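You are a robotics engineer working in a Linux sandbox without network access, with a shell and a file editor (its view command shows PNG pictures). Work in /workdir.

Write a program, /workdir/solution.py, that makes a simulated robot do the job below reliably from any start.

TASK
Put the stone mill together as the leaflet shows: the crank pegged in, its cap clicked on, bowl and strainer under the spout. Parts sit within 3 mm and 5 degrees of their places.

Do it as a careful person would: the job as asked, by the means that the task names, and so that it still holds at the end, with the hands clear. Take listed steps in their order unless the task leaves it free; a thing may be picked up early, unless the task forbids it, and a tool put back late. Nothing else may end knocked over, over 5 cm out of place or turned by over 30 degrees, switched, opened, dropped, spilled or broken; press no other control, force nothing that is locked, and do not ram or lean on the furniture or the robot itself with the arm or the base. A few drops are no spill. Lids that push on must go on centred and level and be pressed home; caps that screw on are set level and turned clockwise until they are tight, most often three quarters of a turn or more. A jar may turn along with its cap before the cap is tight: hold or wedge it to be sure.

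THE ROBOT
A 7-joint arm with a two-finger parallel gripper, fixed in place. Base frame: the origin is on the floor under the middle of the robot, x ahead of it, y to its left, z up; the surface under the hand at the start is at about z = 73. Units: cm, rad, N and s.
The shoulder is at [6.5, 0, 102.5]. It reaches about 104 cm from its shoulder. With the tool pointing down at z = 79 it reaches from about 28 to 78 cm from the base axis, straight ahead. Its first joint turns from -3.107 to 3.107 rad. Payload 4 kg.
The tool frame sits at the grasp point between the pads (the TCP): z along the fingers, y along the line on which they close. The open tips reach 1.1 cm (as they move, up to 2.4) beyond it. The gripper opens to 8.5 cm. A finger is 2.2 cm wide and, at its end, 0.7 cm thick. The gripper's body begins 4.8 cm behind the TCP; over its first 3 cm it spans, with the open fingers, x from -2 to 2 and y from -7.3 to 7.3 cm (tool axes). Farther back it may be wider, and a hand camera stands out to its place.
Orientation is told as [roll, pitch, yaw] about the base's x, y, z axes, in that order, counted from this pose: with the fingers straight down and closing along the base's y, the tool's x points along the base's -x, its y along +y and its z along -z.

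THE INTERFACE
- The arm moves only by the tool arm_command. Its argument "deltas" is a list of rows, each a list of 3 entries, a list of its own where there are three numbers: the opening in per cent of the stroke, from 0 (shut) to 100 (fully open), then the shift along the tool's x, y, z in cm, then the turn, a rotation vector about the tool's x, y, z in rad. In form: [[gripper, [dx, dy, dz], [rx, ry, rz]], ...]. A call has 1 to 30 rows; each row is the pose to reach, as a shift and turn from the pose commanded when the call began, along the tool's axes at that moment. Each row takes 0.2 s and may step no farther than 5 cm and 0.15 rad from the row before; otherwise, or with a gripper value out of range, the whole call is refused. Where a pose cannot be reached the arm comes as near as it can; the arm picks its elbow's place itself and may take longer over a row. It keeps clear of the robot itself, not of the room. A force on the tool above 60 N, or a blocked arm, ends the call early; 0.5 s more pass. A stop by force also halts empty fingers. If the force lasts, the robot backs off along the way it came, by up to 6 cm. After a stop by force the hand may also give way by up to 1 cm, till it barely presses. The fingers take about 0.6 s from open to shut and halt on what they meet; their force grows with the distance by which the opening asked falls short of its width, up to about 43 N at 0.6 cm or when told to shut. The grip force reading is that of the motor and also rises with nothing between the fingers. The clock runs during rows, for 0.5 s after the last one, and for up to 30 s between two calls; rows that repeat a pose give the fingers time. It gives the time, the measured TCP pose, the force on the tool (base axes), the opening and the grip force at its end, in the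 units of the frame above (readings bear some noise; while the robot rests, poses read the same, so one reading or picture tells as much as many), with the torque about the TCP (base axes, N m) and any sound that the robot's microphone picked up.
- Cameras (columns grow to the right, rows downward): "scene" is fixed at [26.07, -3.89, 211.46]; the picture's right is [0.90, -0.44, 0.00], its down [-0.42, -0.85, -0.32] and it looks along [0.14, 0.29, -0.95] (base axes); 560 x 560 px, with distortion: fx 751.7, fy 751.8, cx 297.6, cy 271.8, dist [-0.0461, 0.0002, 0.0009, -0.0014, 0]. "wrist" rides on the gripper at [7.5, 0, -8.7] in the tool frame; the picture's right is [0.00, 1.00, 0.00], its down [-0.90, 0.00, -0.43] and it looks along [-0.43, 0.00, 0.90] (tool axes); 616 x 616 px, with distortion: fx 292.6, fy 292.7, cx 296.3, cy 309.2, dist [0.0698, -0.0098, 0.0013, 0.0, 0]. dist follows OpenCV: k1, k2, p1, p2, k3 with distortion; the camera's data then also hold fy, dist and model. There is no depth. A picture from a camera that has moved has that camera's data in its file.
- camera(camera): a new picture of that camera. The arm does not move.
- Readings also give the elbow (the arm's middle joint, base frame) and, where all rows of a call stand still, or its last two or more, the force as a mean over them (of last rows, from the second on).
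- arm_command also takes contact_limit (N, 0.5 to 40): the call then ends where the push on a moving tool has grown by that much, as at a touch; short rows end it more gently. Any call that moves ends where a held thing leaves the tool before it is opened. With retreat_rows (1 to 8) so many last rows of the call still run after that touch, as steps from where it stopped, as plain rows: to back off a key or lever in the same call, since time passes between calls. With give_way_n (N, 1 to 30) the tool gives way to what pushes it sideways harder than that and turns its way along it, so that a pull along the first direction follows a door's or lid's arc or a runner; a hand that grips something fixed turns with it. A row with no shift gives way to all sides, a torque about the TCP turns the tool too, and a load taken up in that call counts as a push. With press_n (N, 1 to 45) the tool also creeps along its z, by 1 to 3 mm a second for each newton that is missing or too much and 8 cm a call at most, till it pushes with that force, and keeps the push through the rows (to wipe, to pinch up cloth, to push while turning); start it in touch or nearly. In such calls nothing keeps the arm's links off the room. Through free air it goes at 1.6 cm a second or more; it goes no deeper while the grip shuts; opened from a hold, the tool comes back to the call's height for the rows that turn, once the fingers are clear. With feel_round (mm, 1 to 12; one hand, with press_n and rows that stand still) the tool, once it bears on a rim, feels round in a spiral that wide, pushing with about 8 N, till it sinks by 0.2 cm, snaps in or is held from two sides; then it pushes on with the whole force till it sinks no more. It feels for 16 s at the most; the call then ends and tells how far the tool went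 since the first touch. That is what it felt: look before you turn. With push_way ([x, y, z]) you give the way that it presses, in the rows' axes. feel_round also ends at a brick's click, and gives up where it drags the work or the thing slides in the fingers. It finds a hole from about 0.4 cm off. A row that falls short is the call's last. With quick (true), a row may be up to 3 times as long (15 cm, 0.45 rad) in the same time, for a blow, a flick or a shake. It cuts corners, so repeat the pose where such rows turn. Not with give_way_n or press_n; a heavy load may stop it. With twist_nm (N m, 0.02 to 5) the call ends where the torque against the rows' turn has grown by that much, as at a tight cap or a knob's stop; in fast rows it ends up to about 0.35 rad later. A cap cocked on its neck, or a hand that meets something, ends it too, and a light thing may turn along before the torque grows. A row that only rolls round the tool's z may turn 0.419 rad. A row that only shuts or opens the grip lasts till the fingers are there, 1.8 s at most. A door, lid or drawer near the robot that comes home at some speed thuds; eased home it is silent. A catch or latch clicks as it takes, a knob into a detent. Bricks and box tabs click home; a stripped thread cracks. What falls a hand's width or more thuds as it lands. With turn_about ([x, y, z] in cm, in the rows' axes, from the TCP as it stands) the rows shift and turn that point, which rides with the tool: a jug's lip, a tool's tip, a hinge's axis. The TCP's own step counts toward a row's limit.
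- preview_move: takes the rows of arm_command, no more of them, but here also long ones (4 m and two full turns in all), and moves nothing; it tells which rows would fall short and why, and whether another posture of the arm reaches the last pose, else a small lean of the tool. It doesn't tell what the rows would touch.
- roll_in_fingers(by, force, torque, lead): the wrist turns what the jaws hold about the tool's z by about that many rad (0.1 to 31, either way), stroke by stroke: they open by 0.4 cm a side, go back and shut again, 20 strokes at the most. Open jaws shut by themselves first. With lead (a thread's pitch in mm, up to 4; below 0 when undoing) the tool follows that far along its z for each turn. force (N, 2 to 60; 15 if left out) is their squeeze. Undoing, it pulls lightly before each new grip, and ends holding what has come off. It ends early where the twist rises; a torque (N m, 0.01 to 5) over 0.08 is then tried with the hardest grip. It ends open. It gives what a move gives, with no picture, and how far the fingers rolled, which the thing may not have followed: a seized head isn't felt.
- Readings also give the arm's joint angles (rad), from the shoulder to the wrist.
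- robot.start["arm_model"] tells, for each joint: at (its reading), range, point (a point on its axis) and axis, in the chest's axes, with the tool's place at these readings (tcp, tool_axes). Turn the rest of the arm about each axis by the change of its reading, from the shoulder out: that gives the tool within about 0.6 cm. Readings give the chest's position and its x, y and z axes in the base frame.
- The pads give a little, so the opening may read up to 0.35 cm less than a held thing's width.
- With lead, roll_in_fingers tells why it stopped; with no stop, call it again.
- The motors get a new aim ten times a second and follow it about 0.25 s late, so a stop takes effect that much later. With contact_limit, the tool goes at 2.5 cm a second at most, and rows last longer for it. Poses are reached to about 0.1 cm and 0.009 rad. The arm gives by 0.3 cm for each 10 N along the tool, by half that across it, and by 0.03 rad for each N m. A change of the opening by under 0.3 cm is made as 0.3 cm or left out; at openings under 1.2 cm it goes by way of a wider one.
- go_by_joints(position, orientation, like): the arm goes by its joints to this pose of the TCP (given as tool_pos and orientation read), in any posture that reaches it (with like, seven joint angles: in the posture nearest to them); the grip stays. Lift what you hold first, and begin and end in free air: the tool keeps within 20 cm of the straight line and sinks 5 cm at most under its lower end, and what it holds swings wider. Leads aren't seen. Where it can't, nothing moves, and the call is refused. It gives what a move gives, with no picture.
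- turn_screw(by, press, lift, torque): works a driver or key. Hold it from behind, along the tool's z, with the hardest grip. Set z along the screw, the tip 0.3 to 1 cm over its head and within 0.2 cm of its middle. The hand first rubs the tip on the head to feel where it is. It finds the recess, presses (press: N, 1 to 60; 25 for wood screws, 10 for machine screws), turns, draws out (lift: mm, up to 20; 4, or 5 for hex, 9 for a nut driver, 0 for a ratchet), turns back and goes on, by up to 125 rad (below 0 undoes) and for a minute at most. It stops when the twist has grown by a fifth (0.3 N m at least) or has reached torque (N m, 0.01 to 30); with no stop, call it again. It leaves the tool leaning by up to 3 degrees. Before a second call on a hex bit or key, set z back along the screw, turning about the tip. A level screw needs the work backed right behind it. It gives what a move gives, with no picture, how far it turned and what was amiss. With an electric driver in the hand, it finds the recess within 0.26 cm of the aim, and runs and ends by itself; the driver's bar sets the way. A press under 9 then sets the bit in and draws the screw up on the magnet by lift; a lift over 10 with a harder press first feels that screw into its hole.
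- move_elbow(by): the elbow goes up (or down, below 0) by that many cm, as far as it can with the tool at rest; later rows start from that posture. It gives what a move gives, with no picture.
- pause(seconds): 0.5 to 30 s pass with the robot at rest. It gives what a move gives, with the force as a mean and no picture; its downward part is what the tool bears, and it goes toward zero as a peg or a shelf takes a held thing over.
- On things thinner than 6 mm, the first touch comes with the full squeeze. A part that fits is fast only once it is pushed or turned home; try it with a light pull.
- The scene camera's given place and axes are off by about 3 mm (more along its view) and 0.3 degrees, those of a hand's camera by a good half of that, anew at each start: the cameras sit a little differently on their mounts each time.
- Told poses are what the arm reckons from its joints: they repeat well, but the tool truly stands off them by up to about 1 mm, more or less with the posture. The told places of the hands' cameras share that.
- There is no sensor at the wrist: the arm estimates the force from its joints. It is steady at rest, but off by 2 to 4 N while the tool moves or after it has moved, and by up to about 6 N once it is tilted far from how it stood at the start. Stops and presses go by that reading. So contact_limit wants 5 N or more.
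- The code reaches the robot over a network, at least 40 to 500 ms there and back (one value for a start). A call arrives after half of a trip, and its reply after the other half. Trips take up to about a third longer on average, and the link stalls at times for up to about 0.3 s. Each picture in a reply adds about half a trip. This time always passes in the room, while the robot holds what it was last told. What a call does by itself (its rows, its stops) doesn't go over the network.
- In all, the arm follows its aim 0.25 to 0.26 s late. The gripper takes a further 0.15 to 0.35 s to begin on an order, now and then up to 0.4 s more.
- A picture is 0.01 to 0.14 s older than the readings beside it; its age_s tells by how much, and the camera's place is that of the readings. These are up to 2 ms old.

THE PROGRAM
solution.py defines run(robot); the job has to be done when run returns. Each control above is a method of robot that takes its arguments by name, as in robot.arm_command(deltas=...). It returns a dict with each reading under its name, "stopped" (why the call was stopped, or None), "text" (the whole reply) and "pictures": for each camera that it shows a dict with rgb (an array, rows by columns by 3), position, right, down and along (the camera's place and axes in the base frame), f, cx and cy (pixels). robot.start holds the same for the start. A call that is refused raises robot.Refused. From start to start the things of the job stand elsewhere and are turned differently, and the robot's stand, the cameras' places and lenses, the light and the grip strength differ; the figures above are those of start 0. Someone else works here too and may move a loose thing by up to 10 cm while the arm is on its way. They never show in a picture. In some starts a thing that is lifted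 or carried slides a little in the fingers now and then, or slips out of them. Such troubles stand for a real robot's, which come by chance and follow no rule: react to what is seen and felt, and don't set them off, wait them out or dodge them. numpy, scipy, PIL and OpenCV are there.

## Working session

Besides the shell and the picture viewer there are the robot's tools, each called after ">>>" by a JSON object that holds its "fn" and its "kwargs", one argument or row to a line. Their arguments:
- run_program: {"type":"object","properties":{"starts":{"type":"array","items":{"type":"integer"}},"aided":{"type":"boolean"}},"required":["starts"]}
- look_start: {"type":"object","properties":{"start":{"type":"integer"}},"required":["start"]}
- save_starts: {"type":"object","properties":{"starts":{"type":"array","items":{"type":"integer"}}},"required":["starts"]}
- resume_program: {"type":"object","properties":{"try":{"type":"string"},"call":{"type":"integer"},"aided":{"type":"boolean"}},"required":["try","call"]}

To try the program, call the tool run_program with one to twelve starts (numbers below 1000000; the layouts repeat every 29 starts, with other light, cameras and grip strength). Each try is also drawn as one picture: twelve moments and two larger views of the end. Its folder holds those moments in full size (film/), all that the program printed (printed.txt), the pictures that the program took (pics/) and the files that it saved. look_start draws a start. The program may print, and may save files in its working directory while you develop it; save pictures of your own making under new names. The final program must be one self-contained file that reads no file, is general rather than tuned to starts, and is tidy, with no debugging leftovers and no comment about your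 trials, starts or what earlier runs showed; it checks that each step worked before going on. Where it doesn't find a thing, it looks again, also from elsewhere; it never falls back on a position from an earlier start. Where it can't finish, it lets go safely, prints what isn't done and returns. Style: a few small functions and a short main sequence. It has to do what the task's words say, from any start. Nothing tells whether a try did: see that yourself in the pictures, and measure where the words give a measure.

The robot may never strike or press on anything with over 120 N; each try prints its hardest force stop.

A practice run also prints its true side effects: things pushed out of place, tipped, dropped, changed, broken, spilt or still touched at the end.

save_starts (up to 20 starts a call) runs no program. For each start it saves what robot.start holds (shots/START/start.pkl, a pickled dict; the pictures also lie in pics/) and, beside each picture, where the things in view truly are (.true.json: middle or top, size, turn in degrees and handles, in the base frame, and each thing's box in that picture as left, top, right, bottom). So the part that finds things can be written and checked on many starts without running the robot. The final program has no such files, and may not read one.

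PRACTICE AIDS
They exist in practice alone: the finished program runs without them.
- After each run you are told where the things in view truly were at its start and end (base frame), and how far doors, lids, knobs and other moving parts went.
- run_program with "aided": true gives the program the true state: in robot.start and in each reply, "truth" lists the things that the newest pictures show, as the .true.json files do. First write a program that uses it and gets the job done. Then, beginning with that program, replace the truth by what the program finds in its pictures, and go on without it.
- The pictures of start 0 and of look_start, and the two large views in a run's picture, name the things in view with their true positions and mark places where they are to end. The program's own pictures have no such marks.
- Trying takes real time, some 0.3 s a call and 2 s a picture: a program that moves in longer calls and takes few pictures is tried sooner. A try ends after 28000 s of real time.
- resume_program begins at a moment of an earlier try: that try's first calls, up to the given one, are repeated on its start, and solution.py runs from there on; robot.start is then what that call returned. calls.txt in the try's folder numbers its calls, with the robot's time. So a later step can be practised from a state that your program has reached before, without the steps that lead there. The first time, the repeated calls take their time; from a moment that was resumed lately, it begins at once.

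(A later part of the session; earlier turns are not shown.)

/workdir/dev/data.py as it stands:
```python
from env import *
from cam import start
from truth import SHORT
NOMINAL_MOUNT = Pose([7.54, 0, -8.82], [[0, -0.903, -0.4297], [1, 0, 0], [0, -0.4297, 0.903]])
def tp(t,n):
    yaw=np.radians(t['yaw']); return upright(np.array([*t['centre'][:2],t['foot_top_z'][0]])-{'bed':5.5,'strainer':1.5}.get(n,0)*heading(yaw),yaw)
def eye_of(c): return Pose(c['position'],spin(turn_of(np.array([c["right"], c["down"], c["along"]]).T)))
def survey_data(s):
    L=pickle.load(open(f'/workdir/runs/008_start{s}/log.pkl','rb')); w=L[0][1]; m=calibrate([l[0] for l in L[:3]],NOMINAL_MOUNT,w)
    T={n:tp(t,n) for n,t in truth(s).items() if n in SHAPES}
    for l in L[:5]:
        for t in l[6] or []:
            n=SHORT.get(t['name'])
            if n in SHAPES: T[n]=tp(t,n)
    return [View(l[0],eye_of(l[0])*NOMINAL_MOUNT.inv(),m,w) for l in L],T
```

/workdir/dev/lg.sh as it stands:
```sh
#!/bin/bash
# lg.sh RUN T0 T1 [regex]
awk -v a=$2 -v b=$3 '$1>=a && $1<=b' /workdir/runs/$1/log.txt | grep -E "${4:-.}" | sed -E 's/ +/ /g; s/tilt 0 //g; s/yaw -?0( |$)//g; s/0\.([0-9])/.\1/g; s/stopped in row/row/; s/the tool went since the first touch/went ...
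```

>>> {"fn": "run_program", "kwargs": {
  "starts": [79,80,81,82,83,84,85,86,87,91,93,94],
  "aided": true
}}

```text
start 79: the program ran to its end; ended at 855 s after 391 calls; force stops 0; side effects: none; picture: runs/038_start79/film.png
truly, at the start (base frame, cm): mill bed middle [55.5, 42.3, 78.9], turned -68.0 degrees; bronze bush middle [36.9, 32.3, 74.1], turned 119.0 degrees; pivot pin middle [23.4, 46.2, 75.6], turned -41.0 degrees; upper millstone middle [42.7, 67.8, 75.7], turned -53.0 degrees; crank arm middle [33.2, 28.7, 74.0], turned -45.0 degrees; locking peg middle [38.4, 18.2, 75.1], turned 39.0 degrees; crank spindle middle [29.8, 40.7, 77.7], turned -41.0 degrees; crank grip middle [40.8, 24.1, 75.5], turned -53.0 degrees; bean hopper middle [17.3, 52.7, 75.6], turned -144.0 degrees; soy milk bowl middle [77.3, 15.9, 75.1], turned 63.0 degrees; strainer middle [49.4, 15.6, 74.4], turned 116.0 degrees; spindle cap middle [43.0, 29.2, 73.7], turned 179.0 degrees
truly, at the end (base frame, cm): mill bed middle [55.5, 42.3, 78.9], turned -68.0 degrees; upper millstone middle [53.4, 47.4, 87.5], turned -67.0 degrees; crank arm middle [50.9, 53.6, 87.9], turned -69.0 degrees; locking peg middle [52.0, 50.6, 89.4], turned 60.0 degrees; crank spindle middle [49.8, 56.5, 91.1], turned -39.0 degrees; crank grip middle [49.7, 56.6, 91.8], turned -117.0 degrees; bean hopper middle [54.5, 45.0, 91.3], turned 170.0 degrees; soy milk bowl middle [59.0, 33.9, 76.6], turned -172.0 degrees; strainer middle [59.7, 32.5, 78.2], turned -68.0 degrees; spindle cap middle [49.7, 56.6, 95.2], turned -160.0 degrees; peg block middle [28.8, 41.6, 74.2], turned -41.0 degrees; red cake box lid flap middle [17.2, 54.9, 73.2], turned to -0.0 degrees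 (shut 90.0, open 0.0)
truly, parts that move: red cake box lid flap turns from 90 (shut) to 0 (open) degrees: -0 at the start, -0 to -0 on the way, -0 at the end; red cake box right lid wing turns from 90 (shut) to 0 (open) degrees: 0 at the start, 0 to 0 on the way, 0 at the end; red cake box left lid wing turns from 90 (shut) to 0 (open) degrees: 0 at the start, 0 to 0 on the way, -0 at the end; red cake box lid turns from 90 (shut) to 0 (open) degrees: 0 at the start, 0 to 0 on the way, 0 at the end
126 pin: it slipped out of the fingers
306 crank: it is not where it was
854 The mill is put together.

start 80: the program ran to its end; ended at 698 s after 333 calls; force stops 0; side effects: none; picture: runs/038_start80/film.png
truly, at the start (base frame, cm): mill bed middle [55.5, 44.7, 78.9], turned -43.0 degrees; bronze bush middle [44.6, 63.6, 74.1], turned -28.0 degrees; pivot pin middle [26.7, 44.3, 75.6], turned -71.0 degrees; upper millstone middle [34.9, 57.7, 75.7], turned 47.0 degrees; crank arm middle [42.7, 28.1, 74.0], turned -67.0 degrees; locking peg middle [28.9, 50.8, 75.1], turned 176.0 degrees; crank spindle middle [29.4, 36.3, 77.7], turned -71.0 degrees; crank grip middle [43.0, 17.3, 75.5], turned 1.0 degrees; bean hopper middle [14.9, 45.8, 75.3], turned 159.0 degrees; soy milk bowl middle [76.7, 18.7, 75.1], turned -131.0 degrees; strainer middle [57.7, 15.8, 74.4], turned -40.0 degrees; spindle cap middle [53.0, 25.0, 73.7], turned 56.0 degrees; peg block middle [28.9, 37.6, 74.2], turned -71.0 degrees; red cake box lid flap middle [20.5, 57.7, 73.1], turned to 0.0 degrees (shut 90.0, open 0.0)
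truly, at the end (base frame, cm): mill bed middle [55.5, 44.7, 78.9], turned -43.0 degrees; upper millstone middle [51.5, 48.5, 87.5], turned -42.0 degrees; crank arm middle [46.5, 53.1, 87.9], turned -43.0 degrees; locking peg middle [48.9, 50.9, 89.4], turned 155.0 degrees; crank grip middle [44.3, 55.3, 91.8], turned 70.0 degrees; bean hopper middle [53.6, 46.7, 91.3], turned 127.0 degrees; soy milk bowl middle [62.3, 38.6, 76.6], turned -18.0 degrees; strainer middle [63.5, 37.6, 78.2], turned -43.0 degrees; spindle cap middle [44.3, 55.3, 95.2], turned 109.0 degrees; peg block middle [28.8, 37.7, 74.2], turned -71.0 degrees; red cake box lid flap middle [20.5, 57.7, 73.1], turned to 0.0 degrees (shut 90.0, open 0.0); red cake box lid middle [13.7, 64.5, 73.1], turned to 0.0 degrees (shut 90.0, open 0.0); mill leaflet middle [80.0, 54.5, 86.3], turned -51.0 degrees; red cake box left lid wing middle [20.3, 70.7, 73.1], turned to 0.0 degrees (shut 90.0, open 0.0)
truly, parts that move: red cake box lid flap turns from 90 (shut) to 0 (open) degrees: 0 at the start, 0 to 0 on the way, 0 at the end; red cake box left lid wing turns from 90 (shut) to 0 (open) degrees: 0 at the start, 0 to 0 on the way, 0 at the end; red cake box right lid wing turns from 90 (shut) to 0 (open) degrees: 0 at the start, 0 to 0 on the way, 0 at the end; red cake box lid turns from 90 (shut) to 0 (open) degrees: 0 at the start, 0 to 0 on the way, 0 at the end
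698 The mill is put together.

start 81: the program ran to its end; ended at 618 s after 313 calls; force stops 0; side effects: none; picture: runs/038_start81/film.png
truly, at the start (base frame, cm): mill bed middle [49.5, 43.5, 78.9], turned -48.0 degrees; bronze bush middle [27.1, 58.2, 74.1], turned 90.0 degrees; pivot pin middle [15.6, 46.4, 75.6], turned -44.0 degrees; upper millstone middle [33.3, 66.9, 75.7], turned -169.0 degrees; crank arm middle [16.5, 36.0, 74.0], turned -50.0 degrees; locking peg middle [32.7, 32.8, 75.1], turned 59.0 degrees; crank spindle middle [21.6, 40.5, 77.7], turned -44.0 degrees; crank grip middle [21.5, 64.2, 75.5], turned -126.0 degrees; bean hopper middle [25.2, 37.1, 76.5], turned -44.0 degrees; soy milk bowl middle [65.5, 20.2, 75.1], turned 149.0 degrees; strainer middle [50.3, 14.8, 74.4], turned -134.0 degrees; spindle cap middle [31.0, 55.4, 73.7], turned -46.0 degrees; peg block middle [20.6, 41.5, 74.2], turned -44.0 degrees
truly, at the end (base frame, cm): mill bed middle [49.5, 43.5, 78.9], turned -48.0 degrees; upper millstone middle [45.8, 47.6, 87.5], turned -48.0 degrees; crank arm middle [41.3, 52.6, 87.9], turned -48.0 degrees; locking peg middle [43.4, 50.2, 89.4], turned 58.0 degrees; crank grip middle [39.2, 55.0, 91.8], turned -86.0 degrees; bean hopper middle [47.5, 45.5, 91.3], turned -65.0 degrees; soy milk bowl middle [55.5, 36.8, 76.6], turned -172.0 degrees; strainer middle [56.5, 35.6, 78.2], turned -48.0 degrees; spindle cap middle [39.2, 55.0, 95.2], turned -103.0 degrees; peg block middle [20.6, 41.5, 74.2], turned -44.0 degrees; red cake box lid flap middle [13.4, 57.7, 73.1], turned to 0.0 degrees (shut 90.0, open 0.0)
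truly, parts that move: red cake box lid flap turns from 90 (shut) to 0 (open) degrees: 0 at the start, 0 to 0 on the way, 0 at the end; red cake box left lid wing turns from 90 (shut) to 0 (open) degrees: 0 at the start, 0 to 0 on the way, 0 at the end; red cake box lid turns from 90 (shut) to 0 (open) degrees: 0 at the start, 0 to 0 on the way, 0 at the end; red cake box right lid wing turns from 90 (shut) to 0 (open) degrees: 0 at the start, 0 to 0 on the way, 0 at the end
618 The mill is put together.

start 82: the program ran to its end; ended at 813 s after 365 calls; force stops 0; side effects: none; picture: runs/038_start82/film.png
truly, at the start (base frame, cm): mill bed middle [50.3, 41.5, 78.9], turned 55.0 degrees; bronze bush middle [38.2, 25.8, 74.1], turned -1.0 degrees; pivot pin middle [18.2, 44.4, 75.6], turned -45.0 degrees; upper millstone middle [37.4, 63.5, 75.7], turned 66.0 degrees; crank arm middle [21.1, 32.4, 74.0], turned 128.0 degrees; locking peg middle [27.1, 47.6, 75.1], turned 105.0 degrees; crank spindle middle [24.2, 38.5, 77.7], turned -45.0 degrees; crank grip middle [31.7, 24.5, 75.5], turned 88.0 degrees; bean hopper middle [20.3, 60.3, 75.6], turned -125.0 degrees; soy milk bowl middle [78.3, 21.4, 75.1], turned -12.0 degrees; strainer middle [65.1, 10.3, 74.4], turned 92.0 degrees; spindle cap middle [53.7, 22.6, 73.7], turned 83.0 degrees
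truly, at the end (base frame, cm): mill bed middle [47.4, 40.8, 78.9], turned 54.0 degrees; upper millstone middle [44.2, 36.1, 87.5], turned 55.0 degrees; crank arm middle [40.3, 30.7, 87.9], turned 55.0 degrees; locking peg middle [42.2, 33.3, 89.4], turned 83.0 degrees; crank grip middle [38.6, 28.1, 91.8], turned -26.0 degrees; bean hopper middle [45.7, 38.4, 91.3], turned -161.0 degrees; soy milk bowl middle [52.7, 48.3, 76.6], turned -58.0 degrees; strainer middle [53.5, 49.5, 78.2], turned 54.0 degrees; spindle cap middle [38.5, 28.1, 95.2], turned 135.0 degrees; peg block middle [23.1, 39.5, 74.2], turned -45.0 degrees; red cake box lid flap middle [16.9, 57.1, 73.2], turned to -0.0 degrees (shut 90.0, open 0.0); red cake box right lid wing middle [4.1, 54.8, 73.2], turned to -0.0 degrees (shut 90.0, open 0.0)
truly, parts that move: red cake box lid flap turns from 90 (shut) to 0 (open) degrees: -0 at the start, -0 to -0 on the way, -0 at the end; red cake box right lid wing turns from 90 (shut) to 0 (open) degrees: 0 at the start, 0 to 0 on the way, -0 at the end; red cake box lid turns from 90 (shut) to 0 (open) degrees: 0 at the start, 0 to 0 on the way, 0 at the end; red cake box left lid wing turns from 90 (shut) to 0 (open) degrees: 0 at the start, 0 to 0 on the way, 0 at the end
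61 bush: these have been moved: bed
813 The mill is put together.

start 83: the program ran to its end; ended at 715 s after 303 calls; force stops 0; side effects: none; picture: runs/038_start83/film.png
truly, at the start (base frame, cm): mill bed middle [51.9, 37.6, 78.9], turned -49.0 degrees; bronze bush middle [50.9, 17.9, 74.1], turned -133.0 degrees; pivot pin middle [27.6, 40.5, 75.6], turned -45.0 degrees; upper millstone middle [36.3, 57.8, 75.7], turned 45.0 degrees; crank arm middle [25.2, 28.6, 74.0], turned -49.0 degrees; locking peg middle [43.7, 26.5, 75.1], turned 178.0 degrees; crank spindle middle [33.5, 34.6, 77.7], turned -45.0 degrees; crank grip middle [17.9, 35.6, 75.5], turned 124.0 degrees; bean hopper middle [34.1, 16.6, 75.3], turned 40.0 degrees; soy milk bowl middle [75.2, 22.3, 75.1], turned 139.0 degrees; strainer middle [65.0, 11.7, 74.4], turned 85.0 degrees; spindle cap middle [47.6, 10.6, 73.7], turned -107.0 degrees
truly, at the end (base frame, cm): mill bed middle [51.9, 37.6, 78.9], turned -49.0 degrees; upper millstone middle [48.3, 41.8, 87.5], turned -51.0 degrees; crank arm middle [44.0, 47.0, 87.9], turned -49.0 degrees; locking peg middle [46.1, 44.5, 89.4], turned -175.0 degrees; crank grip middle [41.9, 49.3, 91.8], turned 91.0 degrees; bean hopper middle [49.9, 39.7, 91.3], turned 55.0 degrees; soy milk bowl middle [57.7, 30.8, 76.6], turned -179.0 degrees; strainer middle [58.7, 29.6, 78.2], turned -49.0 degrees; spindle cap middle [41.9, 49.4, 95.2], turned -58.0 degrees; peg block middle [32.3, 35.6, 74.2], turned -45.0 degrees; red cake box lid flap middle [20.5, 50.6, 73.1], turned to 0.0 degrees (shut 90.0, open 0.0); red cake box lid middle [13.7, 57.5, 73.1], turned to 0.0 degrees (shut 90.0, open 0.0); red cake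 box left lid wing middle [20.3, 63.7, 73.1], turned to 0.0 degrees (shut 90.0, open 0.0); red cake box right lid wing middle [7.5, 50.8, 73.1], turned to 0.0 degrees (shut 90.0, open 0.0)
truly, parts that move: red cake box lid flap turns from 90 (shut) to 0 (open) degrees: 0 at the start, 0 to 0 on the way, 0 at the end; red cake box right lid wing turns from 90 (shut) to 0 (open) degrees: 0 at the start, 0 to 0 on the way, 0 at the end; red cake box lid turns from 90 (shut) to 0 (open) degrees: 0 at the start, 0 to 0 on the way, 0 at the end; red cake box left lid wing turns from 90 (shut) to 0 (open) degrees: 0 at the start, 0 to 0 on the way, 0 at the end
484 cap: it is not in its place
714 The mill is put together.

start 84: the program ran to its end; ended at 850 s after 371 calls; force stops 0; side effects: none; picture: runs/038_start84/film.png
truly, at the start (base frame, cm): mill bed middle [51.5, 36.1, 78.9], turned -135.0 degrees; bronze bush middle [33.9, 46.8, 74.1], turned -75.0 degrees; pivot pin middle [19.4, 41.5, 75.6], turned -47.0 degrees; upper millstone middle [40.3, 64.1, 75.7], turned -37.0 degrees; crank arm middle [38.1, 50.9, 74.0], turned -54.0 degrees; locking peg middle [15.7, 35.7, 75.1], turned -148.0 degrees; crank spindle middle [25.1, 35.3, 77.7], turned -47.0 degrees; crank grip middle [30.6, 40.1, 75.5], turned 35.0 degrees; bean hopper middle [8.2, 41.8, 75.6], turned 60.0 degrees; soy milk bowl middle [66.0, 22.5, 75.1], turned -141.0 degrees; strainer middle [54.5, 10.2, 74.4], turned 56.0 degrees; spindle cap middle [20.2, 30.6, 73.7], turned -69.0 degrees; peg block middle [24.2, 36.4, 74.2], turned -47.0 degrees; red cake box lid flap middle [11.5, 43.2, 73.1], turned to -0.0 degrees (shut 90.0, open 0.0); red cake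 box left lid wing middle [13.9, 56.0, 73.1], turned to 0.0 degrees (shut 90.0, open 0.0); red cake box lid middle [6.2, 51.2, 73.1], turned to -0.0 degrees (shut 90.0, open 0.0)
truly, at the end (base frame, cm): mill bed middle [51.5, 36.1, 78.9], turned -135.0 degrees; upper millstone middle [55.5, 40.1, 87.5], turned -135.0 degrees; crank arm middle [60.2, 44.8, 87.9], turned -135.0 degrees; locking peg middle [57.9, 42.5, 89.4], turned 158.0 degrees; crank grip middle [62.3, 47.0, 91.8], turned 103.0 degrees; bean hopper middle [53.5, 38.1, 91.3], turned 21.0 degrees; soy milk bowl middle [44.8, 29.5, 76.6], turned -145.0 degrees; strainer middle [43.7, 28.4, 78.2], turned -135.0 degrees; spindle cap middle [62.4, 47.0, 95.2], turned 143.0 degrees; peg block middle [24.1, 36.4, 74.2], turned -48.0 degrees; red cake box lid flap middle [11.5, 43.2, 73.1], turned to -0.0 degrees (shut 90.0, open 0.0); red cake box left lid wing middle [13.9, 56.0, 73.1], turned to 0.0 degrees (shut 90.0, open 0.0); red cake box lid middle [6.2, 51.2, 73.1], turned to -0.0 degrees (shut 90.0, open 0.0)
truly, parts that move: red cake box lid flap turns from 90 (shut) to 0 (open) degrees: -0 at the start, -0 to -0 on the way, -0 at the end; red cake box left lid wing turns from 90 (shut) to 0 (open) degrees: 0 at the start, 0 to 0 on the way, 0 at the end; red cake box lid turns from 90 (shut) to 0 (open) degrees: -0 at the start, -0 to -0 on the way, -0 at the end; red cake box right lid wing turns from 90 (shut) to 0 (open) degrees: -0 at the start, -0 to -0 on the way, -0 at the end; red cake box left back ear turns from 90 (shut) to 0 (open) degrees: 0 at the start, 0 to 0 on the way, 0 at the end
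850 The mill is put together.

start 85: the program ran to its end; ended at 691 s after 344 calls; force stops 0; side effects: none; picture: runs/038_start85/film.png
truly, at the start (base frame, cm): mill bed middle [55.6, 45.1, 78.9], turned -44.0 degrees; bronze bush middle [37.8, 29.2, 74.1], turned -4.0 degrees; pivot pin middle [31.8, 46.1, 75.6], turned -41.0 degrees; upper millstone middle [36.9, 60.9, 75.7], turned 124.0 degrees; crank arm middle [25.6, 51.4, 74.0], turned 40.0 degrees; locking peg middle [52.1, 21.8, 75.1], turned 177.0 degrees; crank spindle middle [38.1, 40.6, 77.7], turned -41.0 degrees; crank grip middle [19.7, 43.2, 75.5], turned -160.0 degrees; bean hopper middle [25.1, 34.6, 75.3], turned 26.0 degrees; soy milk bowl middle [72.6, 25.2, 75.1], turned 73.0 degrees; strainer middle [62.6, 5.4, 74.4], turned -45.0 degrees; spindle cap middle [46.1, 30.4, 73.7], turned 164.0 degrees; red cake box lid flap middle [20.5, 57.7, 73.1], turned to 0.0 degrees (shut 90.0, open 0.0); red cake box right lid wing middle [7.5, 57.9, 73.1], turned to 0.0 degrees (shut 90.0, open 0.0); peg block middle [37.1, 41.5, 74.2], turned -41.0 degrees; red cake box lid middle [13.7, 64.5, 73.1], turned to 0.0 degrees (shut 90.0, open 0.0)
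truly, at the end (base frame, cm): mill bed middle [55.6, 45.1, 78.9], turned -44.0 degrees; upper millstone middle [51.6, 49.0, 87.5], turned -43.0 degrees; crank arm middle [46.7, 53.6, 87.9], turned -44.0 degrees; locking peg middle [49.1, 51.4, 89.4], turned -167.0 degrees; crank grip middle [44.5, 55.7, 91.8], turned -147.0 degrees; bean hopper middle [53.6, 47.1, 91.3], turned 20.0 degrees; soy milk bowl middle [62.2, 38.7, 76.6], turned 96.0 degrees; strainer middle [63.3, 37.6, 78.2], turned -44.0 degrees; spindle cap middle [44.4, 55.8, 95.2], turned -161.0 degrees; peg block middle [37.1, 41.5, 74.2], turned -41.0 degrees; red cake box lid flap middle [20.5, 57.7, 73.1], turned to 0.0 degrees (shut 90.0, open 0.0); mill leaflet middle [75.7, 53.9, 86.3], turned -45.0 degrees; red cake box lid middle [13.7, 64.5, 73.1], turned to 0.0 degrees (shut 90.0, open 0.0); red cake box left lid wing middle [20.3, 70.7, 73.1], turned to 0.0 degrees (shut 90.0, open 0.0)
truly, parts that move: red cake box lid flap turns from 90 (shut) to 0 (open) degrees: 0 at the start, 0 to 0 on the way, 0 at the end; red cake box right lid wing turns from 90 (shut) to 0 (open) degrees: 0 at the start, 0 to 0 on the way, 0 at the end; red cake box lid turns from 90 (shut) to 0 (open) degrees: 0 at the start, 0 to 0 on the way, 0 at the end; red cake box left lid wing turns from 90 (shut) to 0 (open) degrees: 0 at the start, 0 to 0 on the way, 0 at the end
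691 The mill is put together.

start 86: the program ran to its end; ended at 766 s after 334 calls; force stops 0; side effects: none; picture: runs/038_start86/film.png
truly, at the start (base frame, cm): mill bed middle [53.3, 34.2, 78.9], turned -34.0 degrees; bronze bush middle [31.9, 45.1, 74.1], turned 16.0 degrees; pivot pin middle [20.8, 33.0, 75.6], turned -31.0 degrees; upper millstone middle [43.1, 59.8, 75.7], turned 124.0 degrees; crank arm middle [37.1, 18.9, 74.0], turned -164.0 degrees; locking peg middle [27.6, 49.5, 75.1], turned -45.0 degrees; crank spindle middle [28.0, 28.7, 77.7], turned -31.0 degrees; crank grip middle [46.7, 17.8, 75.5], turned -145.0 degrees; bean hopper middle [16.5, 37.5, 75.3], turned -134.0 degrees; soy milk bowl middle [71.7, 18.4, 75.1], turned 105.0 degrees; strainer middle [60.6, -2.7, 74.4], turned -22.0 degrees; spindle cap middle [52.8, 7.6, 73.7], turned 166.0 degrees; peg block middle [26.8, 29.4, 74.2], turned -31.0 degrees; red cake box lid flap middle [20.5, 50.6, 73.1], turned to 0.0 degrees (shut 90.0, open 0.0); red cake box right lid wing middle [7.5, 50.8, 73.1], turned to 0.0 degrees (shut 90.0, open 0.0); red cake box lid middle [13.7, 57.4, 73.1], turned to 0.0 degrees (shut 90.0, open 0.0)
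truly, at the end (base frame, cm): mill bed middle [53.3, 34.2, 78.9], turned -34.0 degrees; upper millstone middle [48.7, 37.4, 87.5], turned -34.0 degrees; crank arm middle [43.1, 41.2, 87.9], turned -35.0 degrees; locking peg middle [45.7, 39.4, 89.4], turned -80.0 degrees; crank grip middle [40.5, 43.0, 91.8], turned -133.0 degrees; bean hopper middle [50.8, 35.9, 91.3], turned -168.0 degrees; soy milk bowl middle [60.8, 29.0, 76.6], turned 107.0 degrees; strainer middle [62.0, 28.2, 78.2], turned -34.0 degrees; spindle cap middle [40.5, 43.0, 95.2], turned -165.0 degrees; peg block middle [26.7, 29.5, 74.2], turned -30.0 degrees; red cake box lid flap middle [20.5, 50.6, 73.1], turned to 0.0 degrees (shut 90.0, open 0.0); red cake box lid middle [13.7, 57.4, 73.1], turned to 0.0 degrees (shut 90.0, open 0.0); red cake box right lid wing middle [7.5, 50.8, 73.1], turned to 0.0 degrees (shut 90.0, open 0.0)
truly, parts that move: red cake box lid flap turns from 90 (shut) to 0 (open) degrees: 0 at the start, 0 to 0 on the way, 0 at the end; red cake box right lid wing turns from 90 (shut) to 0 (open) degrees: 0 at the start, 0 to 0 on the way, 0 at the end; red cake box lid turns from 90 (shut) to 0 (open) degrees: 0 at the start, 0 to 0 on the way, 0 at the end; red cake box left lid wing turns from 90 (shut) to 0 (open) degrees: 0 at the start, 0 to 0 on the way, 0 at the end
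765 The mill is put together.

start 87: the program ran to its end; ended at 610 s after 306 calls; force stops 0; side effects: none; picture: runs/038_start87/film.png
truly, at the start (base frame, cm): mill bed middle [49.1, 40.1, 78.9], turned -49.0 degrees; bronze bush middle [42.6, 16.1, 74.1], turned 60.0 degrees; pivot pin middle [19.8, 47.4, 75.6], turned -42.0 degrees; upper millstone middle [38.4, 63.6, 75.7], turned 175.0 degrees; crank arm middle [23.5, 26.7, 74.0], turned 156.0 degrees; locking peg middle [17.9, 34.3, 75.1], turned 3.0 degrees; crank spindle middle [26.1, 41.9, 77.7], turned -42.0 degrees; crank grip middle [38.7, 19.6, 75.5], turned -168.0 degrees; bean hopper middle [10.4, 43.1, 75.3], turned -134.0 degrees; soy milk bowl middle [69.2, 14.7, 75.1], turned -1.0 degrees; strainer middle [51.9, 10.4, 74.4], turned -148.0 degrees; spindle cap middle [47.2, 23.2, 73.7], turned 10.0 degrees; peg block middle [25.0, 42.8, 74.2], turned -42.0 degrees
truly, at the end (base frame, cm): mill bed middle [49.1, 40.1, 78.9], turned -49.0 degrees; upper millstone middle [45.5, 44.3, 87.5], turned -50.0 degrees; crank arm middle [41.2, 49.5, 87.9], turned -50.0 degrees; locking peg middle [43.2, 47.0, 89.4], turned -25.0 degrees; crank grip middle [39.2, 51.8, 91.8], turned -174.0 degrees; bean hopper middle [47.3, 42.2, 91.3], turned -173.0 degrees; soy milk bowl middle [55.3, 33.0, 76.6], turned 78.0 degrees; strainer middle [56.3, 31.8, 78.2], turned -49.0 degrees; spindle cap middle [39.1, 51.8, 95.2], turned 58.0 degrees; peg block middle [25.1, 42.7, 74.2], turned -41.0 degrees; red cake box lid flap middle [16.9, 54.2, 73.1], turned to 0.0 degrees (shut 90.0, open 0.0); red cake box lid middle [10.1, 61.0, 73.1], turned to 0.0 degrees (shut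 90.0, open 0.0); red cake box right lid wing middle [3.9, 54.3, 73.1], turned to 0.0 degrees (shut 90.0, open 0.0); red cake box left lid wing middle [16.8, 67.2, 73.1], turned to 0.0 degrees (shut 90.0, open 0.0)
truly, parts that move: red cake box lid flap turns from 90 (shut) to 0 (open) degrees: 0 at the start, 0 to 0 on the way, 0 at the end; red cake box right lid wing turns from 90 (shut) to 0 (open) degrees: 0 at the start, 0 to 0 on the way, 0 at the end; red cake box left lid wing turns from 90 (shut) to 0 (open) degrees: 0 at the start, 0 to 0 on the way, 0 at the end; red cake box lid turns from 90 (shut) to 0 (open) degrees: 0 at the start, 0 to 0 on the way, 0 at the end
610 The mill is put together.

start 91: the program ran to its end; ended at 637 s after 323 calls; force stops 0; side effects: none; picture: runs/038_start91/film.png
truly, at the start (base frame, cm): mill bed middle [54.6, 38.0, 78.9], turned -46.0 degrees; bronze bush middle [49.7, 19.7, 74.1], turned 58.0 degrees; pivot pin middle [31.6, 39.9, 75.6], turned -41.0 degrees; upper millstone middle [43.4, 62.7, 75.7], turned 76.0 degrees; crank arm middle [33.7, 25.9, 74.0], turned -59.0 degrees; locking peg middle [36.9, 55.7, 75.1], turned 170.0 degrees; crank spindle middle [38.0, 34.4, 77.7], turned -41.0 degrees; crank grip middle [45.1, 14.5, 75.5], turned 138.0 degrees; bean hopper middle [16.9, 42.4, 75.3], turned -23.0 degrees; soy milk bowl middle [77.6, 21.8, 75.1], turned 58.0 degrees; strainer middle [63.1, 8.3, 74.4], turned -111.0 degrees; spindle cap middle [38.8, 18.9, 73.7], turned -110.0 degrees; peg block middle [36.9, 35.3, 74.2], turned -41.0 degrees
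truly, at the end (base frame, cm): mill bed middle [54.6, 38.0, 78.9], turned -46.0 degrees; upper millstone middle [50.8, 42.1, 87.5], turned -46.0 degrees; crank arm middle [46.2, 46.9, 87.9], turned -47.0 degrees; locking peg middle [48.4, 44.6, 89.4], turned 159.0 degrees; crank grip middle [44.2, 49.2, 91.8], turned -127.0 degrees; bean hopper middle [52.8, 40.2, 91.3], turned -58.0 degrees; soy milk bowl middle [61.1, 31.5, 76.6], turned 106.0 degrees; strainer middle [62.2, 30.4, 78.2], turned -47.0 degrees; spindle cap middle [44.1, 49.3, 95.2], turned -88.0 degrees; peg block middle [37.0, 35.3, 74.2], turned -41.0 degrees; red cake box lid flap middle [24.0, 54.2, 73.1], turned to 0.0 degrees (shut 90.0, open 0.0); red cake box lid middle [17.2, 61.0, 73.1], turned to 0.0 degrees (shut 90.0, open 0.0); red cake box right lid wing middle [11.0, 54.3, 73.1], turned to 0.0 degrees (shut 90.0, open 0.0); red cake box left lid wing middle [23.8, 67.2, 73.1], turned to 0.0 degrees (shut 90.0, open 0.0); mill leaflet middle [79.2, 48.4, 86.3], turned -38.0 degrees
truly, parts that move: red cake box lid flap turns from 90 (shut) to 0 (open) degrees: 0 at the start, 0 to 0 on the way, 0 at the end; red cake box right lid wing turns from 90 (shut) to 0 (open) degrees: 0 at the start, 0 to 0 on the way, 0 at the end; red cake box lid turns from 90 (shut) to 0 (open) degrees: 0 at the start, 0 to 0 on the way, 0 at the end; red cake box left lid wing turns from 90 (shut) to 0 (open) degrees: 0 at the start, 0 to 0 on the way, 0 at the end
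637 The mill is put together.

start 93: the program ran to its end; ended at 690 s after 343 calls; force stops 0; side effects: none; picture: runs/038_start93/film.png
truly, at the start (base frame, cm): mill bed middle [61.6, 30.8, 78.9], turned -44.0 degrees; bronze bush middle [37.9, 19.9, 74.1], turned 60.0 degrees; pivot pin middle [22.2, 41.4, 75.6], turned -45.0 degrees; upper millstone middle [43.8, 53.5, 75.7], turned -44.0 degrees; crank arm middle [45.9, 43.3, 74.0], turned 46.0 degrees; locking peg middle [35.9, 45.7, 75.1], turned 155.0 degrees; crank spindle middle [28.2, 35.4, 77.7], turned -45.0 degrees; crank grip middle [48.5, 22.2, 75.5], turned -84.0 degrees; bean hopper middle [39.7, 27.3, 75.3], turned 100.0 degrees; soy milk bowl middle [80.8, 14.6, 75.1], turned -88.0 degrees; strainer middle [57.7, 1.4, 74.4], turned 7.0 degrees; spindle cap middle [59.0, 15.4, 73.7], turned -113.0 degrees; peg block middle [27.2, 36.4, 74.2], turned -45.0 degrees; red cake box lid flap middle [20.5, 50.6, 73.1], turned to 0.0 degrees (shut 90.0, open 0.0)
truly, at the end (base frame, cm): mill bed middle [61.6, 30.8, 78.9], turned -44.0 degrees; upper millstone middle [57.6, 34.8, 87.5], turned -44.0 degrees; crank arm middle [52.8, 39.4, 87.9], turned -44.0 degrees; locking peg middle [55.1, 37.1, 89.4], turned 142.0 degrees; crank grip middle [50.5, 41.5, 91.8], turned 71.0 degrees; bean hopper middle [59.5, 32.8, 91.3], turned 78.0 degrees; soy milk bowl middle [68.0, 24.4, 76.6], turned 7.0 degrees; strainer middle [69.1, 23.3, 78.2], turned -44.0 degrees; spindle cap middle [50.5, 41.5, 95.2], turned -92.0 degrees; peg block middle [27.1, 36.4, 74.2], turned -45.0 degrees; mill leaflet middle [65.0, 61.4, 86.3], turned -47.0 degrees; red cake box lid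 flap middle [20.5, 50.6, 73.1], turned to 0.0 degrees (shut 90.0, open 0.0)
truly, parts that move: red cake box lid flap turns from 90 (shut) to 0 (open) degrees: 0 at the start, 0 to 0 on the way, 0 at the end; red cake box right lid wing turns from 90 (shut) to 0 (open) degrees: 0 at the start, 0 to 0 on the way, 0 at the end; red cake box lid turns from 90 (shut) to 0 (open) degrees: 0 at the start, 0 to 0 on the way, 0 at the end; red cake box left lid wing turns from 90 (shut) to 0 (open) degrees: 0 at the start, 0 to 0 on the way, 0 at the end
690 The mill is put together.

start 94: the program ran to its end; ended at 602 s after 308 calls; force stops 0; side effects: none; picture: runs/038_start94/film.png
truly, at the start (base frame, cm): mill bed middle [55.6, 35.7, 78.9], turned -63.0 degrees; bronze bush middle [41.4, 19.1, 74.1], turned -52.0 degrees; pivot pin middle [21.1, 42.1, 75.6], turned -39.0 degrees; upper millstone middle [40.3, 60.0, 75.7], turned -17.0 degrees; crank arm middle [34.2, 25.8, 74.0], turned 53.0 degrees; locking peg middle [33.8, 46.2, 75.1], turned 19.0 degrees; crank spindle middle [27.6, 36.9, 77.7], turned -39.0 degrees; crank grip middle [17.5, 31.4, 75.5], turned 121.0 degrees; bean hopper middle [6.6, 45.6, 75.6], turned -60.0 degrees; soy milk bowl middle [72.4, 8.0, 75.1], turned 138.0 degrees; strainer middle [50.7, 9.1, 74.4], turned 76.0 degrees; spindle cap middle [64.6, 15.7, 73.7], turned -101.0 degrees; red cake box lid flap middle [12.8, 47.3, 73.2], turned to 0.0 degrees (shut 90.0, open 0.0); peg block middle [26.5, 37.7, 74.2], turned -39.0 degrees; red cake box lid middle [8.3, 55.8, 73.1], turned to -0.0 degrees (shut 90.0, open 0.0); red cake box right lid wing middle [0.4, 51.3, 73.1], turned to 0.0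 degrees (shut 90.0, open 0.0)
truly, at the end (base frame, cm): mill bed middle [55.6, 35.7, 78.9], turned -63.0 degrees; upper millstone middle [53.2, 40.6, 87.5], turned -63.0 degrees; crank arm middle [50.2, 46.6, 87.9], turned -64.0 degrees; locking peg middle [51.6, 43.7, 89.4], turned 8.0 degrees; crank grip middle [48.9, 49.3, 91.8], turned 77.0 degrees; bean hopper middle [54.4, 38.1, 91.3], turned -115.0 degrees; soy milk bowl middle [59.8, 27.3, 76.6], turned -117.0 degrees; strainer middle [60.5, 25.9, 78.2], turned -63.0 degrees; spindle cap middle [48.8, 49.4, 95.2], turned -70.0 degrees; peg block middle [26.8, 37.6, 74.2], turned -39.0 degrees; red cake box lid flap middle [12.8, 47.3, 73.1], turned to 0.0 degrees (shut 90.0, open 0.0); mill leaflet middle [76.5, 50.6, 86.3], turned -46.0 degrees; red cake box left lid wing middle [16.5, 59.7, 73.1], turned to -0.0 degrees (shut 90.0, open 0.0)
truly, parts that move: red cake box lid flap turns from 90 (shut) to 0 (open) degrees: 0 at the start, 0 to 0 on the way, 0 at the end; red cake box lid turns from 90 (shut) to 0 (open) degrees: -0 at the start, -0 to -0 on the way, -0 at the end; red cake box right lid wing turns from 90 (shut) to 0 (open) degrees: 0 at the start, 0 to 0 on the way, 0 at the end; red cake box left lid wing turns from 90 (shut) to 0 (open) degrees: 0 at the start, 0 to 0 on the way, -0 at the end
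602 The mill is put together.
```

```bash
cd /workdir; R=$(ls runs | grep ^038); cat dev/verdict.py; python3 dev/verdict.py $R; cat dev/world.py; python3 dev/world.py $R; W=190 dev/lg.sh 038_start83 440 540; W=190 dev/lg.sh 038_start79 285 370 | head -30
```

```text
from data import *
def verdict(T):
    out=[]
    P={n:tp(t,n) for n,t in T.items() if n in SHAPES}
    for part in PARTS:
        if part.name not in P or part.parent not in P: continue
        par=P[part.parent]
        if part.parent in ROUND: par=upright(par.p,P['bed'].yaw)
        off=(par*part.place).inv()*P[part.name]
        out.append('%s %s t%d'%(part.name,off.p.round(2),T[part.name]['tilt'])+('' if part.name in ROUND else ' y%.0f'%np.degrees(off.yaw)))
    return out
if __name__=='__main__':
  for run in sys.argv[1:]:
    D=pickle.load(open(f'/workdir/runs/{run}/looks.pkl','rb'))
    print(run,' | '.join(verdict(D['looks'][-1]['true'])))
038_start79 bush [0.02 0.06 0.  ] t0 | pin [-0.04 -0.09  0.  ] t0 | stone [-0.02 -0.04  0.  ] t0 y1 | crank [ 0.01  0.12 -0.16] t1 y-2 | peg [ 0.06 -0.04  0.  ] t0 | spindle [-0.1   0.01  0.1 ] t1 | grip [-0.13 -0.06  0.02] t1 | cap [-0.13 -0.06  0.05] t1 | hopper [-0.06  0.07  0.  ] t0 | bowl [-0.1   0.1  -0.05] t0 | strainer [0.06 0.12 0.1 ] t0 y-0
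038_start80 bush [-0.02  0.05  0.  ] t0 | pin [0. 0. 0.] t0 | stone [-0.02  0.05  0.  ] t0 y1 | crank [-0.1   0.07 -0.15] t1 y-1 | peg [0.01 0.04 0.  ] t0 | spindle [-0.04  0.04  0.1 ] t1 | grip [-0.07  0.07  0.02] t1 | cap [-0.07  0.07  0.05] t1 | hopper [0.07 0.07 0.  ] t0 | bowl [-0.07  0.18 -0.05] t0 | strainer [0.06 0.09 0.1 ] t0 y0
038_start81 bush [ 0.05 -0.07  0.  ] t0 | pin [-0.07  0.07  0.  ] t0 | stone [-0.02 -0.01  0.  ] t0 y-0 | crank [-0.03  0.   -0.15] t1 y-0 | peg [ 0.01 -0.04  0.  ] t0 | spindle [-0.11 -0.02  0.1 ] t1 | grip [-0.07  0.07  0.02] t1 | cap [-0.07  0.07  0.05] t1 | hopper [-0.   -0.14  0.  ] t0 | bowl [-0.21 -0.02 -0.05] t0 | strainer [ 0.06 -0.06  0.1 ] t0 y-0
038_start82 bush [-0.02 -0.06  0.  ] t2 | pin [-0.08 -0.06  0.  ] t3 | stone [-0.18 -0.17  0.  ] t0 y1 | crank [ 0.03  0.1  -0.16] t1 y-0 | peg [0.11 0.03 0.  ] t0 | spindle [-0.1 -0.1  0.1] t1 | grip [0.   0.   0.02] t1 | cap [-0.06  0.08  0.05] t1 | hopper [0.04 0.09 0.  ] t0 | bowl [-0.02  0.12 -0.05] t0 | strainer [-0.06  0.06  0.1 ] t0 y0
038_start83 bush [-0.03  0.04  0.  ] t0 | pin [0. 0. 0.] t0 | stone [-0.03  0.04  0.  ] t0 y-2 | crank [-0.05 -0.07 -0.15] t1 y2 | peg [ 0.07 -0.01  0.  ] t0 | spindle [-0.11 -0.08  0.1 ] t1 | grip [0.   0.   0.02] t1 | cap [-0.08  0.07  0.05] t1 | hopper [-0.06 -0.08  0.  ] t0 | bowl [-0.26 -0.08 -0.05] t0 | strainer [ 0.06 -0.03  0.1 ] t0 y0
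038_start84 bush [-0.09 -0.07  0.  ] t0 | pin [0. 0. 0.] t1 | stone [-0.16  0.    0.  ] t0 y-0 | crank [ 0.05  0.   -0.16] t1 y-0 | peg [0.16 0.   0.  ] t0 | spindle [-0.04 -0.07  0.1 ] t1 | grip [0.   0.   0.02] t1 | cap [-0.07  0.07  0.05] t1 | hopper [ 0.13 -0.    0.  ] t0 | bowl [ 0.2  -0.07 -0.05] t0 | strainer [0.06 0.   0.1 ] t0 y-0
038_start85 bush [-0.02 -0.05  0.  ] t0 | pin [0. 0. 0.] t1 | stone [-0.09  0.03  0.  ] t0 y1 | crank [-0.03  0.02 -0.15] t1 y-1 | peg [0.08 0.05 0.  ] t0 | spindle [-0.04 -0.02  0.1 ] t1 | grip [0.   0.   0.02] t1 | cap [-0.14  0.    0.05] t1 | hopper [ 0.06 -0.03  0.  ] t0 | bowl [-0.01 -0.02 -0.05] t0 | strainer [ 0.06 -0.03  0.1 ] t0 y-0
038_start86 bush [0.04 0.05 0.  ] t0 | pin [-0.14  0.03  0.  ] t2 | stone [-0.1   0.08  0.  ] t0 y-0 | crank [-0.07  0.02 -0.15] t1 y-1 | peg [-0.06 -0.02  0.  ] t0 | spindle [-0.08  0.04  0.1 ] t1 | grip [-0.08 -0.06  0.02] t1 | cap [-0.08 -0.06  0.05] t1 | hopper [-0.12 -0.07  0.  ] t0 | bowl [-0.07 -0.12 -0.05] t0 | strainer [-0.06  0.01  0.1 ] t0 y0
038_start87 bush [ 0.04 -0.03  0.  ] t0 | pin [-0.08  0.07  0.  ] t1 | stone [-0.03  0.04  0.  ] t0 y-1 | crank [-0.05  0.05 -0.15] t1 y-0 | peg [ 0.   -0.03  0.  ] t0 | spindle [-0.05 -0.05  0.1 ] t1 | grip [0.   0.   0.02] t1 | cap [-0.07 -0.08  0.05] t1 | hopper [0.07 0.03 0.  ] t0 | bowl [ 0.23  0.02 -0.05] t0 | strainer [ 0.06 -0.03  0.1 ] t0 y0
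038_start91 bush [0.05 0.12 0.  ] t0 | pin [0. 0. 0.] t1 | stone [-0.09  0.11  0.  ] t0 y-0 | crank [ 0.05  0.03 -0.16] t1 y-1 | peg [0.08 0.01 0.  ] t0 | spindle [-0.05  0.11  0.1 ] t1 | grip [0.   0.   0.02] t1 | cap [-0.14 -0.    0.05] t1 | hopper [0.06 0.12 0.  ] t0 | bowl [-0.01  0.16 -0.05] t0 | strainer [0.06 0.05 0.1 ] t0 y-1
038_start93 bush [-0.09  0.03  0.  ] t0 | pin [0. 0. 0.] t0 | stone [-0.16  0.1   0.  ] t0 y-0 | crank [ 0.05 -0.03 -0.16] t1 y-0 | peg [ 0.15 -0.08  0.  ] t0 | spindle [-0.11 -0.09  0.1 ] t1 | grip [0.   0.   0.02] t1 | cap [0.   0.   0.05] t1 | hopper [ 0.06 -0.12  0.  ] t0 | bowl [-0.15 -0.16 -0.05] t0 | strainer [ 0.06 -0.03  0.1 ] t0 y-0
038_start94 bush [0.04 0.09 0.  ] t0 | pin [0. 0. 0.] t0 | stone [0.04 0.09 0.  ] t0 y-0 | crank [-0.01  0.05 -0.15] t1 y-1 | peg [ 0.06 -0.02  0.  ] t0 | spindle [0.   0.02 0.1 ] t1 | grip [0.   0.   0.02] t1 | cap [-0.13 -0.04  0.05] t1 | hopper [ 0.07 -0.07  0.  ] t0 | bowl [ 0.19 -0.07 -0.05] t0 | strainer [ 0.07 -0.01  0.1 ] t0 y-0
from data import *
for run in sys.argv[1:]:
    T=pickle.load(open(f'/workdir/runs/{run}/looks.pkl','rb'))['looks'][-1]['true']
    if not T: continue
    bed=tp(T['bed'],'bed'); N={'bed':bed}; out=[]
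    for p in PARTS:
        N[p.name]=N[p.parent]*p.place
        if p.name in ('stone','crank','peg','cap','hopper','bowl'): out.append('%s %s'%(p.name,((np.array(T[p.name]['centre'])-N[p.name](middle(p.name)))@bed.R)[:2]))
    st=[l for l in open(f'/workdir/runs/{run}/log.txt') if 'steered' in l][-1].split('steered')[1].split('true')[0]
    print(run[-2:],' '.join(out).replace('0.','.'),'y',T['stone']['yaw']-T['bed']['yaw'],T['crank']['yaw']-T['bed']['yaw'],'est',st)
79 stone [-.02 -.04] crank [ .02 -.03] peg [ .04 -.14] cap [-.07 -.02] hopper [-.08  .08] bowl [-.1  .1] y 1.0 -1.0 est  [-0.    0.04  0.  ] 
80 stone [-.02  .05] crank [-.09  .01] peg [-.01  .03] cap [-.06  .11] hopper [.05 .17] bowl [-.07  .18] y 1.0 0.0 est  [0.02 0.13 0.  ] 
81 stone [-.02 -.01] crank [-.03 -.  ] peg [-.01 -.05] cap [-.08  .04] hopper [-.02 -.15] bowl [-.21 -.02] y 0.0 0.0 est  [-0.    0.03  0.  ] 
82 stone [-.18 -.17] crank [-.13 -.19] peg [-.07 -.2 ] cap [-.14 -.26] hopper [-.14 -.04] bowl [-.02  .12] y 1.0 1.0 est  [0.   0.05 0.  ] 
83 stone [-.03  .04] crank [-.06  .2 ] peg [.04 .15] cap [-.11  .19] hopper [-.1  -.13] bowl [-.26 -.08] y -2.0 0.0 est  [-0.    0.05  0.01] 
84 stone [-.16  .  ] crank [-.09  .  ] peg [-.  .] cap [-.05  .  ] hopper [-.03  .  ] bowl [ .2  -.07] y 0.0 0.0 est  [0.   0.03 0.  ] 
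85 stone [-.09  .03] crank [-.09 -.07] peg [-.    .02] cap [-.13 -.08] hopper [-.03  .05] bowl [-.01 -.02] y 1.0 0.0 est  [0.01 0.07 0.  ] 
86 stone [-.1   .08] crank [-.15  .1 ] peg [-.16  .06] cap [-.17  .14] hopper [-.22  .01] bowl [-.07 -.12] y 0.0 -1.0 est  [-0.   0.1  0. ] 
87 stone [-.03  .04] crank [-.06  .2 ] peg [-.03  .07] cap [-.03  .13] hopper [.03 .02] bowl [.23 .02] y -1.0 -1.0 est  [-0.    0.11  0.  ] 
91 stone [-.09  .11] crank [-.02  .14] peg [-.    .12] cap [-.06  .3 ] hopper [-.03  .23] bowl [-.01  .16] y 0.0 -1.0 est  [-0.    0.1   0.01] 
93 stone [-.16  .1 ] crank [-.09  .07] peg [-.    .02] cap [-.06 -.01] hopper [-.1  -.02] bowl [-.15 -.16] y 0.0 0.0 est  [0.   0.03 0.  ] 
94 stone [.04 .09] crank [.05 .14] peg [.11 .07] cap [.07 .16] hopper [.12 .02] bowl [ .19 -.07] y 0.0 -1.0 est  [-0.    0.07  0.  ] 
 442 hover cap (47.42 1.63 72.99 yaw 1.5 tilt .6) .97 moved .06 err [-.18 .02 .02] tilt 0
 451 took cap w 2.20 short -.01
 459 held cap s.33 slid [ .1 -0. .01] [0. .2 0. ] misfit [4.98 .17 .01] err [-.2 -.02 -.03] tilt 1
 459 mill bed s.87 err [-.1 -.02 -.09] | bed s.85 err [-.1 -.02 -.08] | stone s.84 err [-.19 -.04 -.07] yaw 1 | crank s1.00 err [-.13 .01 -.04] tilt 1 yaw -1 | spindle s.47 err [-.15 -.04 -.
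 464 held cap s.34 slid [ .02 0. -.03] [ 0. -.1 0. ] misfit [1.35 .05 0. ] err [-.18 -.1 -.05] tilt 1
 464 mill bed s.82 err [-.06 -.05 -.08] | stone s.83 err [-.16 -.08 -.07] | crank s1.00 err [-.12 -.03 -.04] tilt 1 yaw -1 | spindle s.00 err [-.13 -.07 -.12] tilt 1
 472 held cap s.42 slid [ 0. -0. 0.] [ 0. -.1 0. ] misfit [.18 .1 0. ] err [-.09 -.07 -.02] tilt 2
 472 pushed cap True left .18 F [ .9 -.9 7.5]
 476 ! ['heard: snap'] F [ .6 .2 12.3] z 96.9 w 2.20
 478 clicked True
 484 in_place cap .29 misfit [.11 .03 0. ] err [-.17 .01 -.07] tilt 1 bed s.86 err [-.12 -.02 -.06] | stone s.85 err [-.2 -.03 -.05] yaw 1 | crank s1.00 err [-.16 -.02 -.02] tilt 1 yaw -1 | 
 484 ## cap: it is not in its place
 502 plan stone .00 lean 0 w 1.80 target None shift None q [ .79 .18 -.18 1.98 .07 .54 -.05]
 508 plan stone .00 lean 0 w 1.80 target None shift None q [ .69 .75 -.04 1.05 .03 1.34 0. ]
 518 took stone w 1.75 short .02
 529 steered [0. .02 0. ] true [-.03 .04] y-2 pin t0 bed s.90 err [-.17 .08 -.05] | stone s.92 err [-.22 .03 -.04] | crank s.98 err [-.15 .02 -.01] tilt 1 | bed s.88 err [-.14 .06 -.04] | st
 287 steered [-0. .07 0. ] true [-.11 0. ] y0 pin t0 bed s.98 err [-.01 .14 .04] | stone s.83 err [-0. .07 -.06] tilt 1 yaw -1 | bed s.71 err [.11 .11 .02] | stone s.75 err [.13 .13 .02] | b
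 294 in_place stone .83 misfit [-.06 .07 .01] err [ .05 .03 -.02] bed s.87 err [.11 .09 .05] 
 294 plan crank 1.44 lean 10 w 2.60 target None shift None q [ .84 1.06 .15 .43 -.1 1.66 -.44]
 306 hover crank (33.29 28.88 72.93 yaw -44.4 tilt .1) .00 moved .23 err [ 8.59 -4.92 -.09] yaw 2
 306 detect crank (29.84 28.91 77.38 yaw 5.9 tilt 89.7) .05 err [ 5.78 -4.16 3.38] yaw 97
 306 ## crank: it is not where it was
 327 detect crank (24.90 33.93 72.95 yaw -45.6 tilt .1) .74 err [ .19 .13 -.08] 
 327 in_place crank .00 misfit [0. 0. 0.] err [26.46 19.94 13.94] yaw -22 bed s.62 err [.17 .13 .01] | stone s.81 err [.12 .09 .01] 
 350 reviewed; to do ['crank', 'peg', 'spindle'] set()
 350 plan crank 2.01 lean 20 w 2.60 target None shift None q [ .97 .28 .18 1.83 -.11 .6 .1 ]
 364 hover crank (24.86 33.87 72.99 yaw -45.4 tilt .4) .91 moved .09 err [ .16 .07 -.03] yaw 1
```

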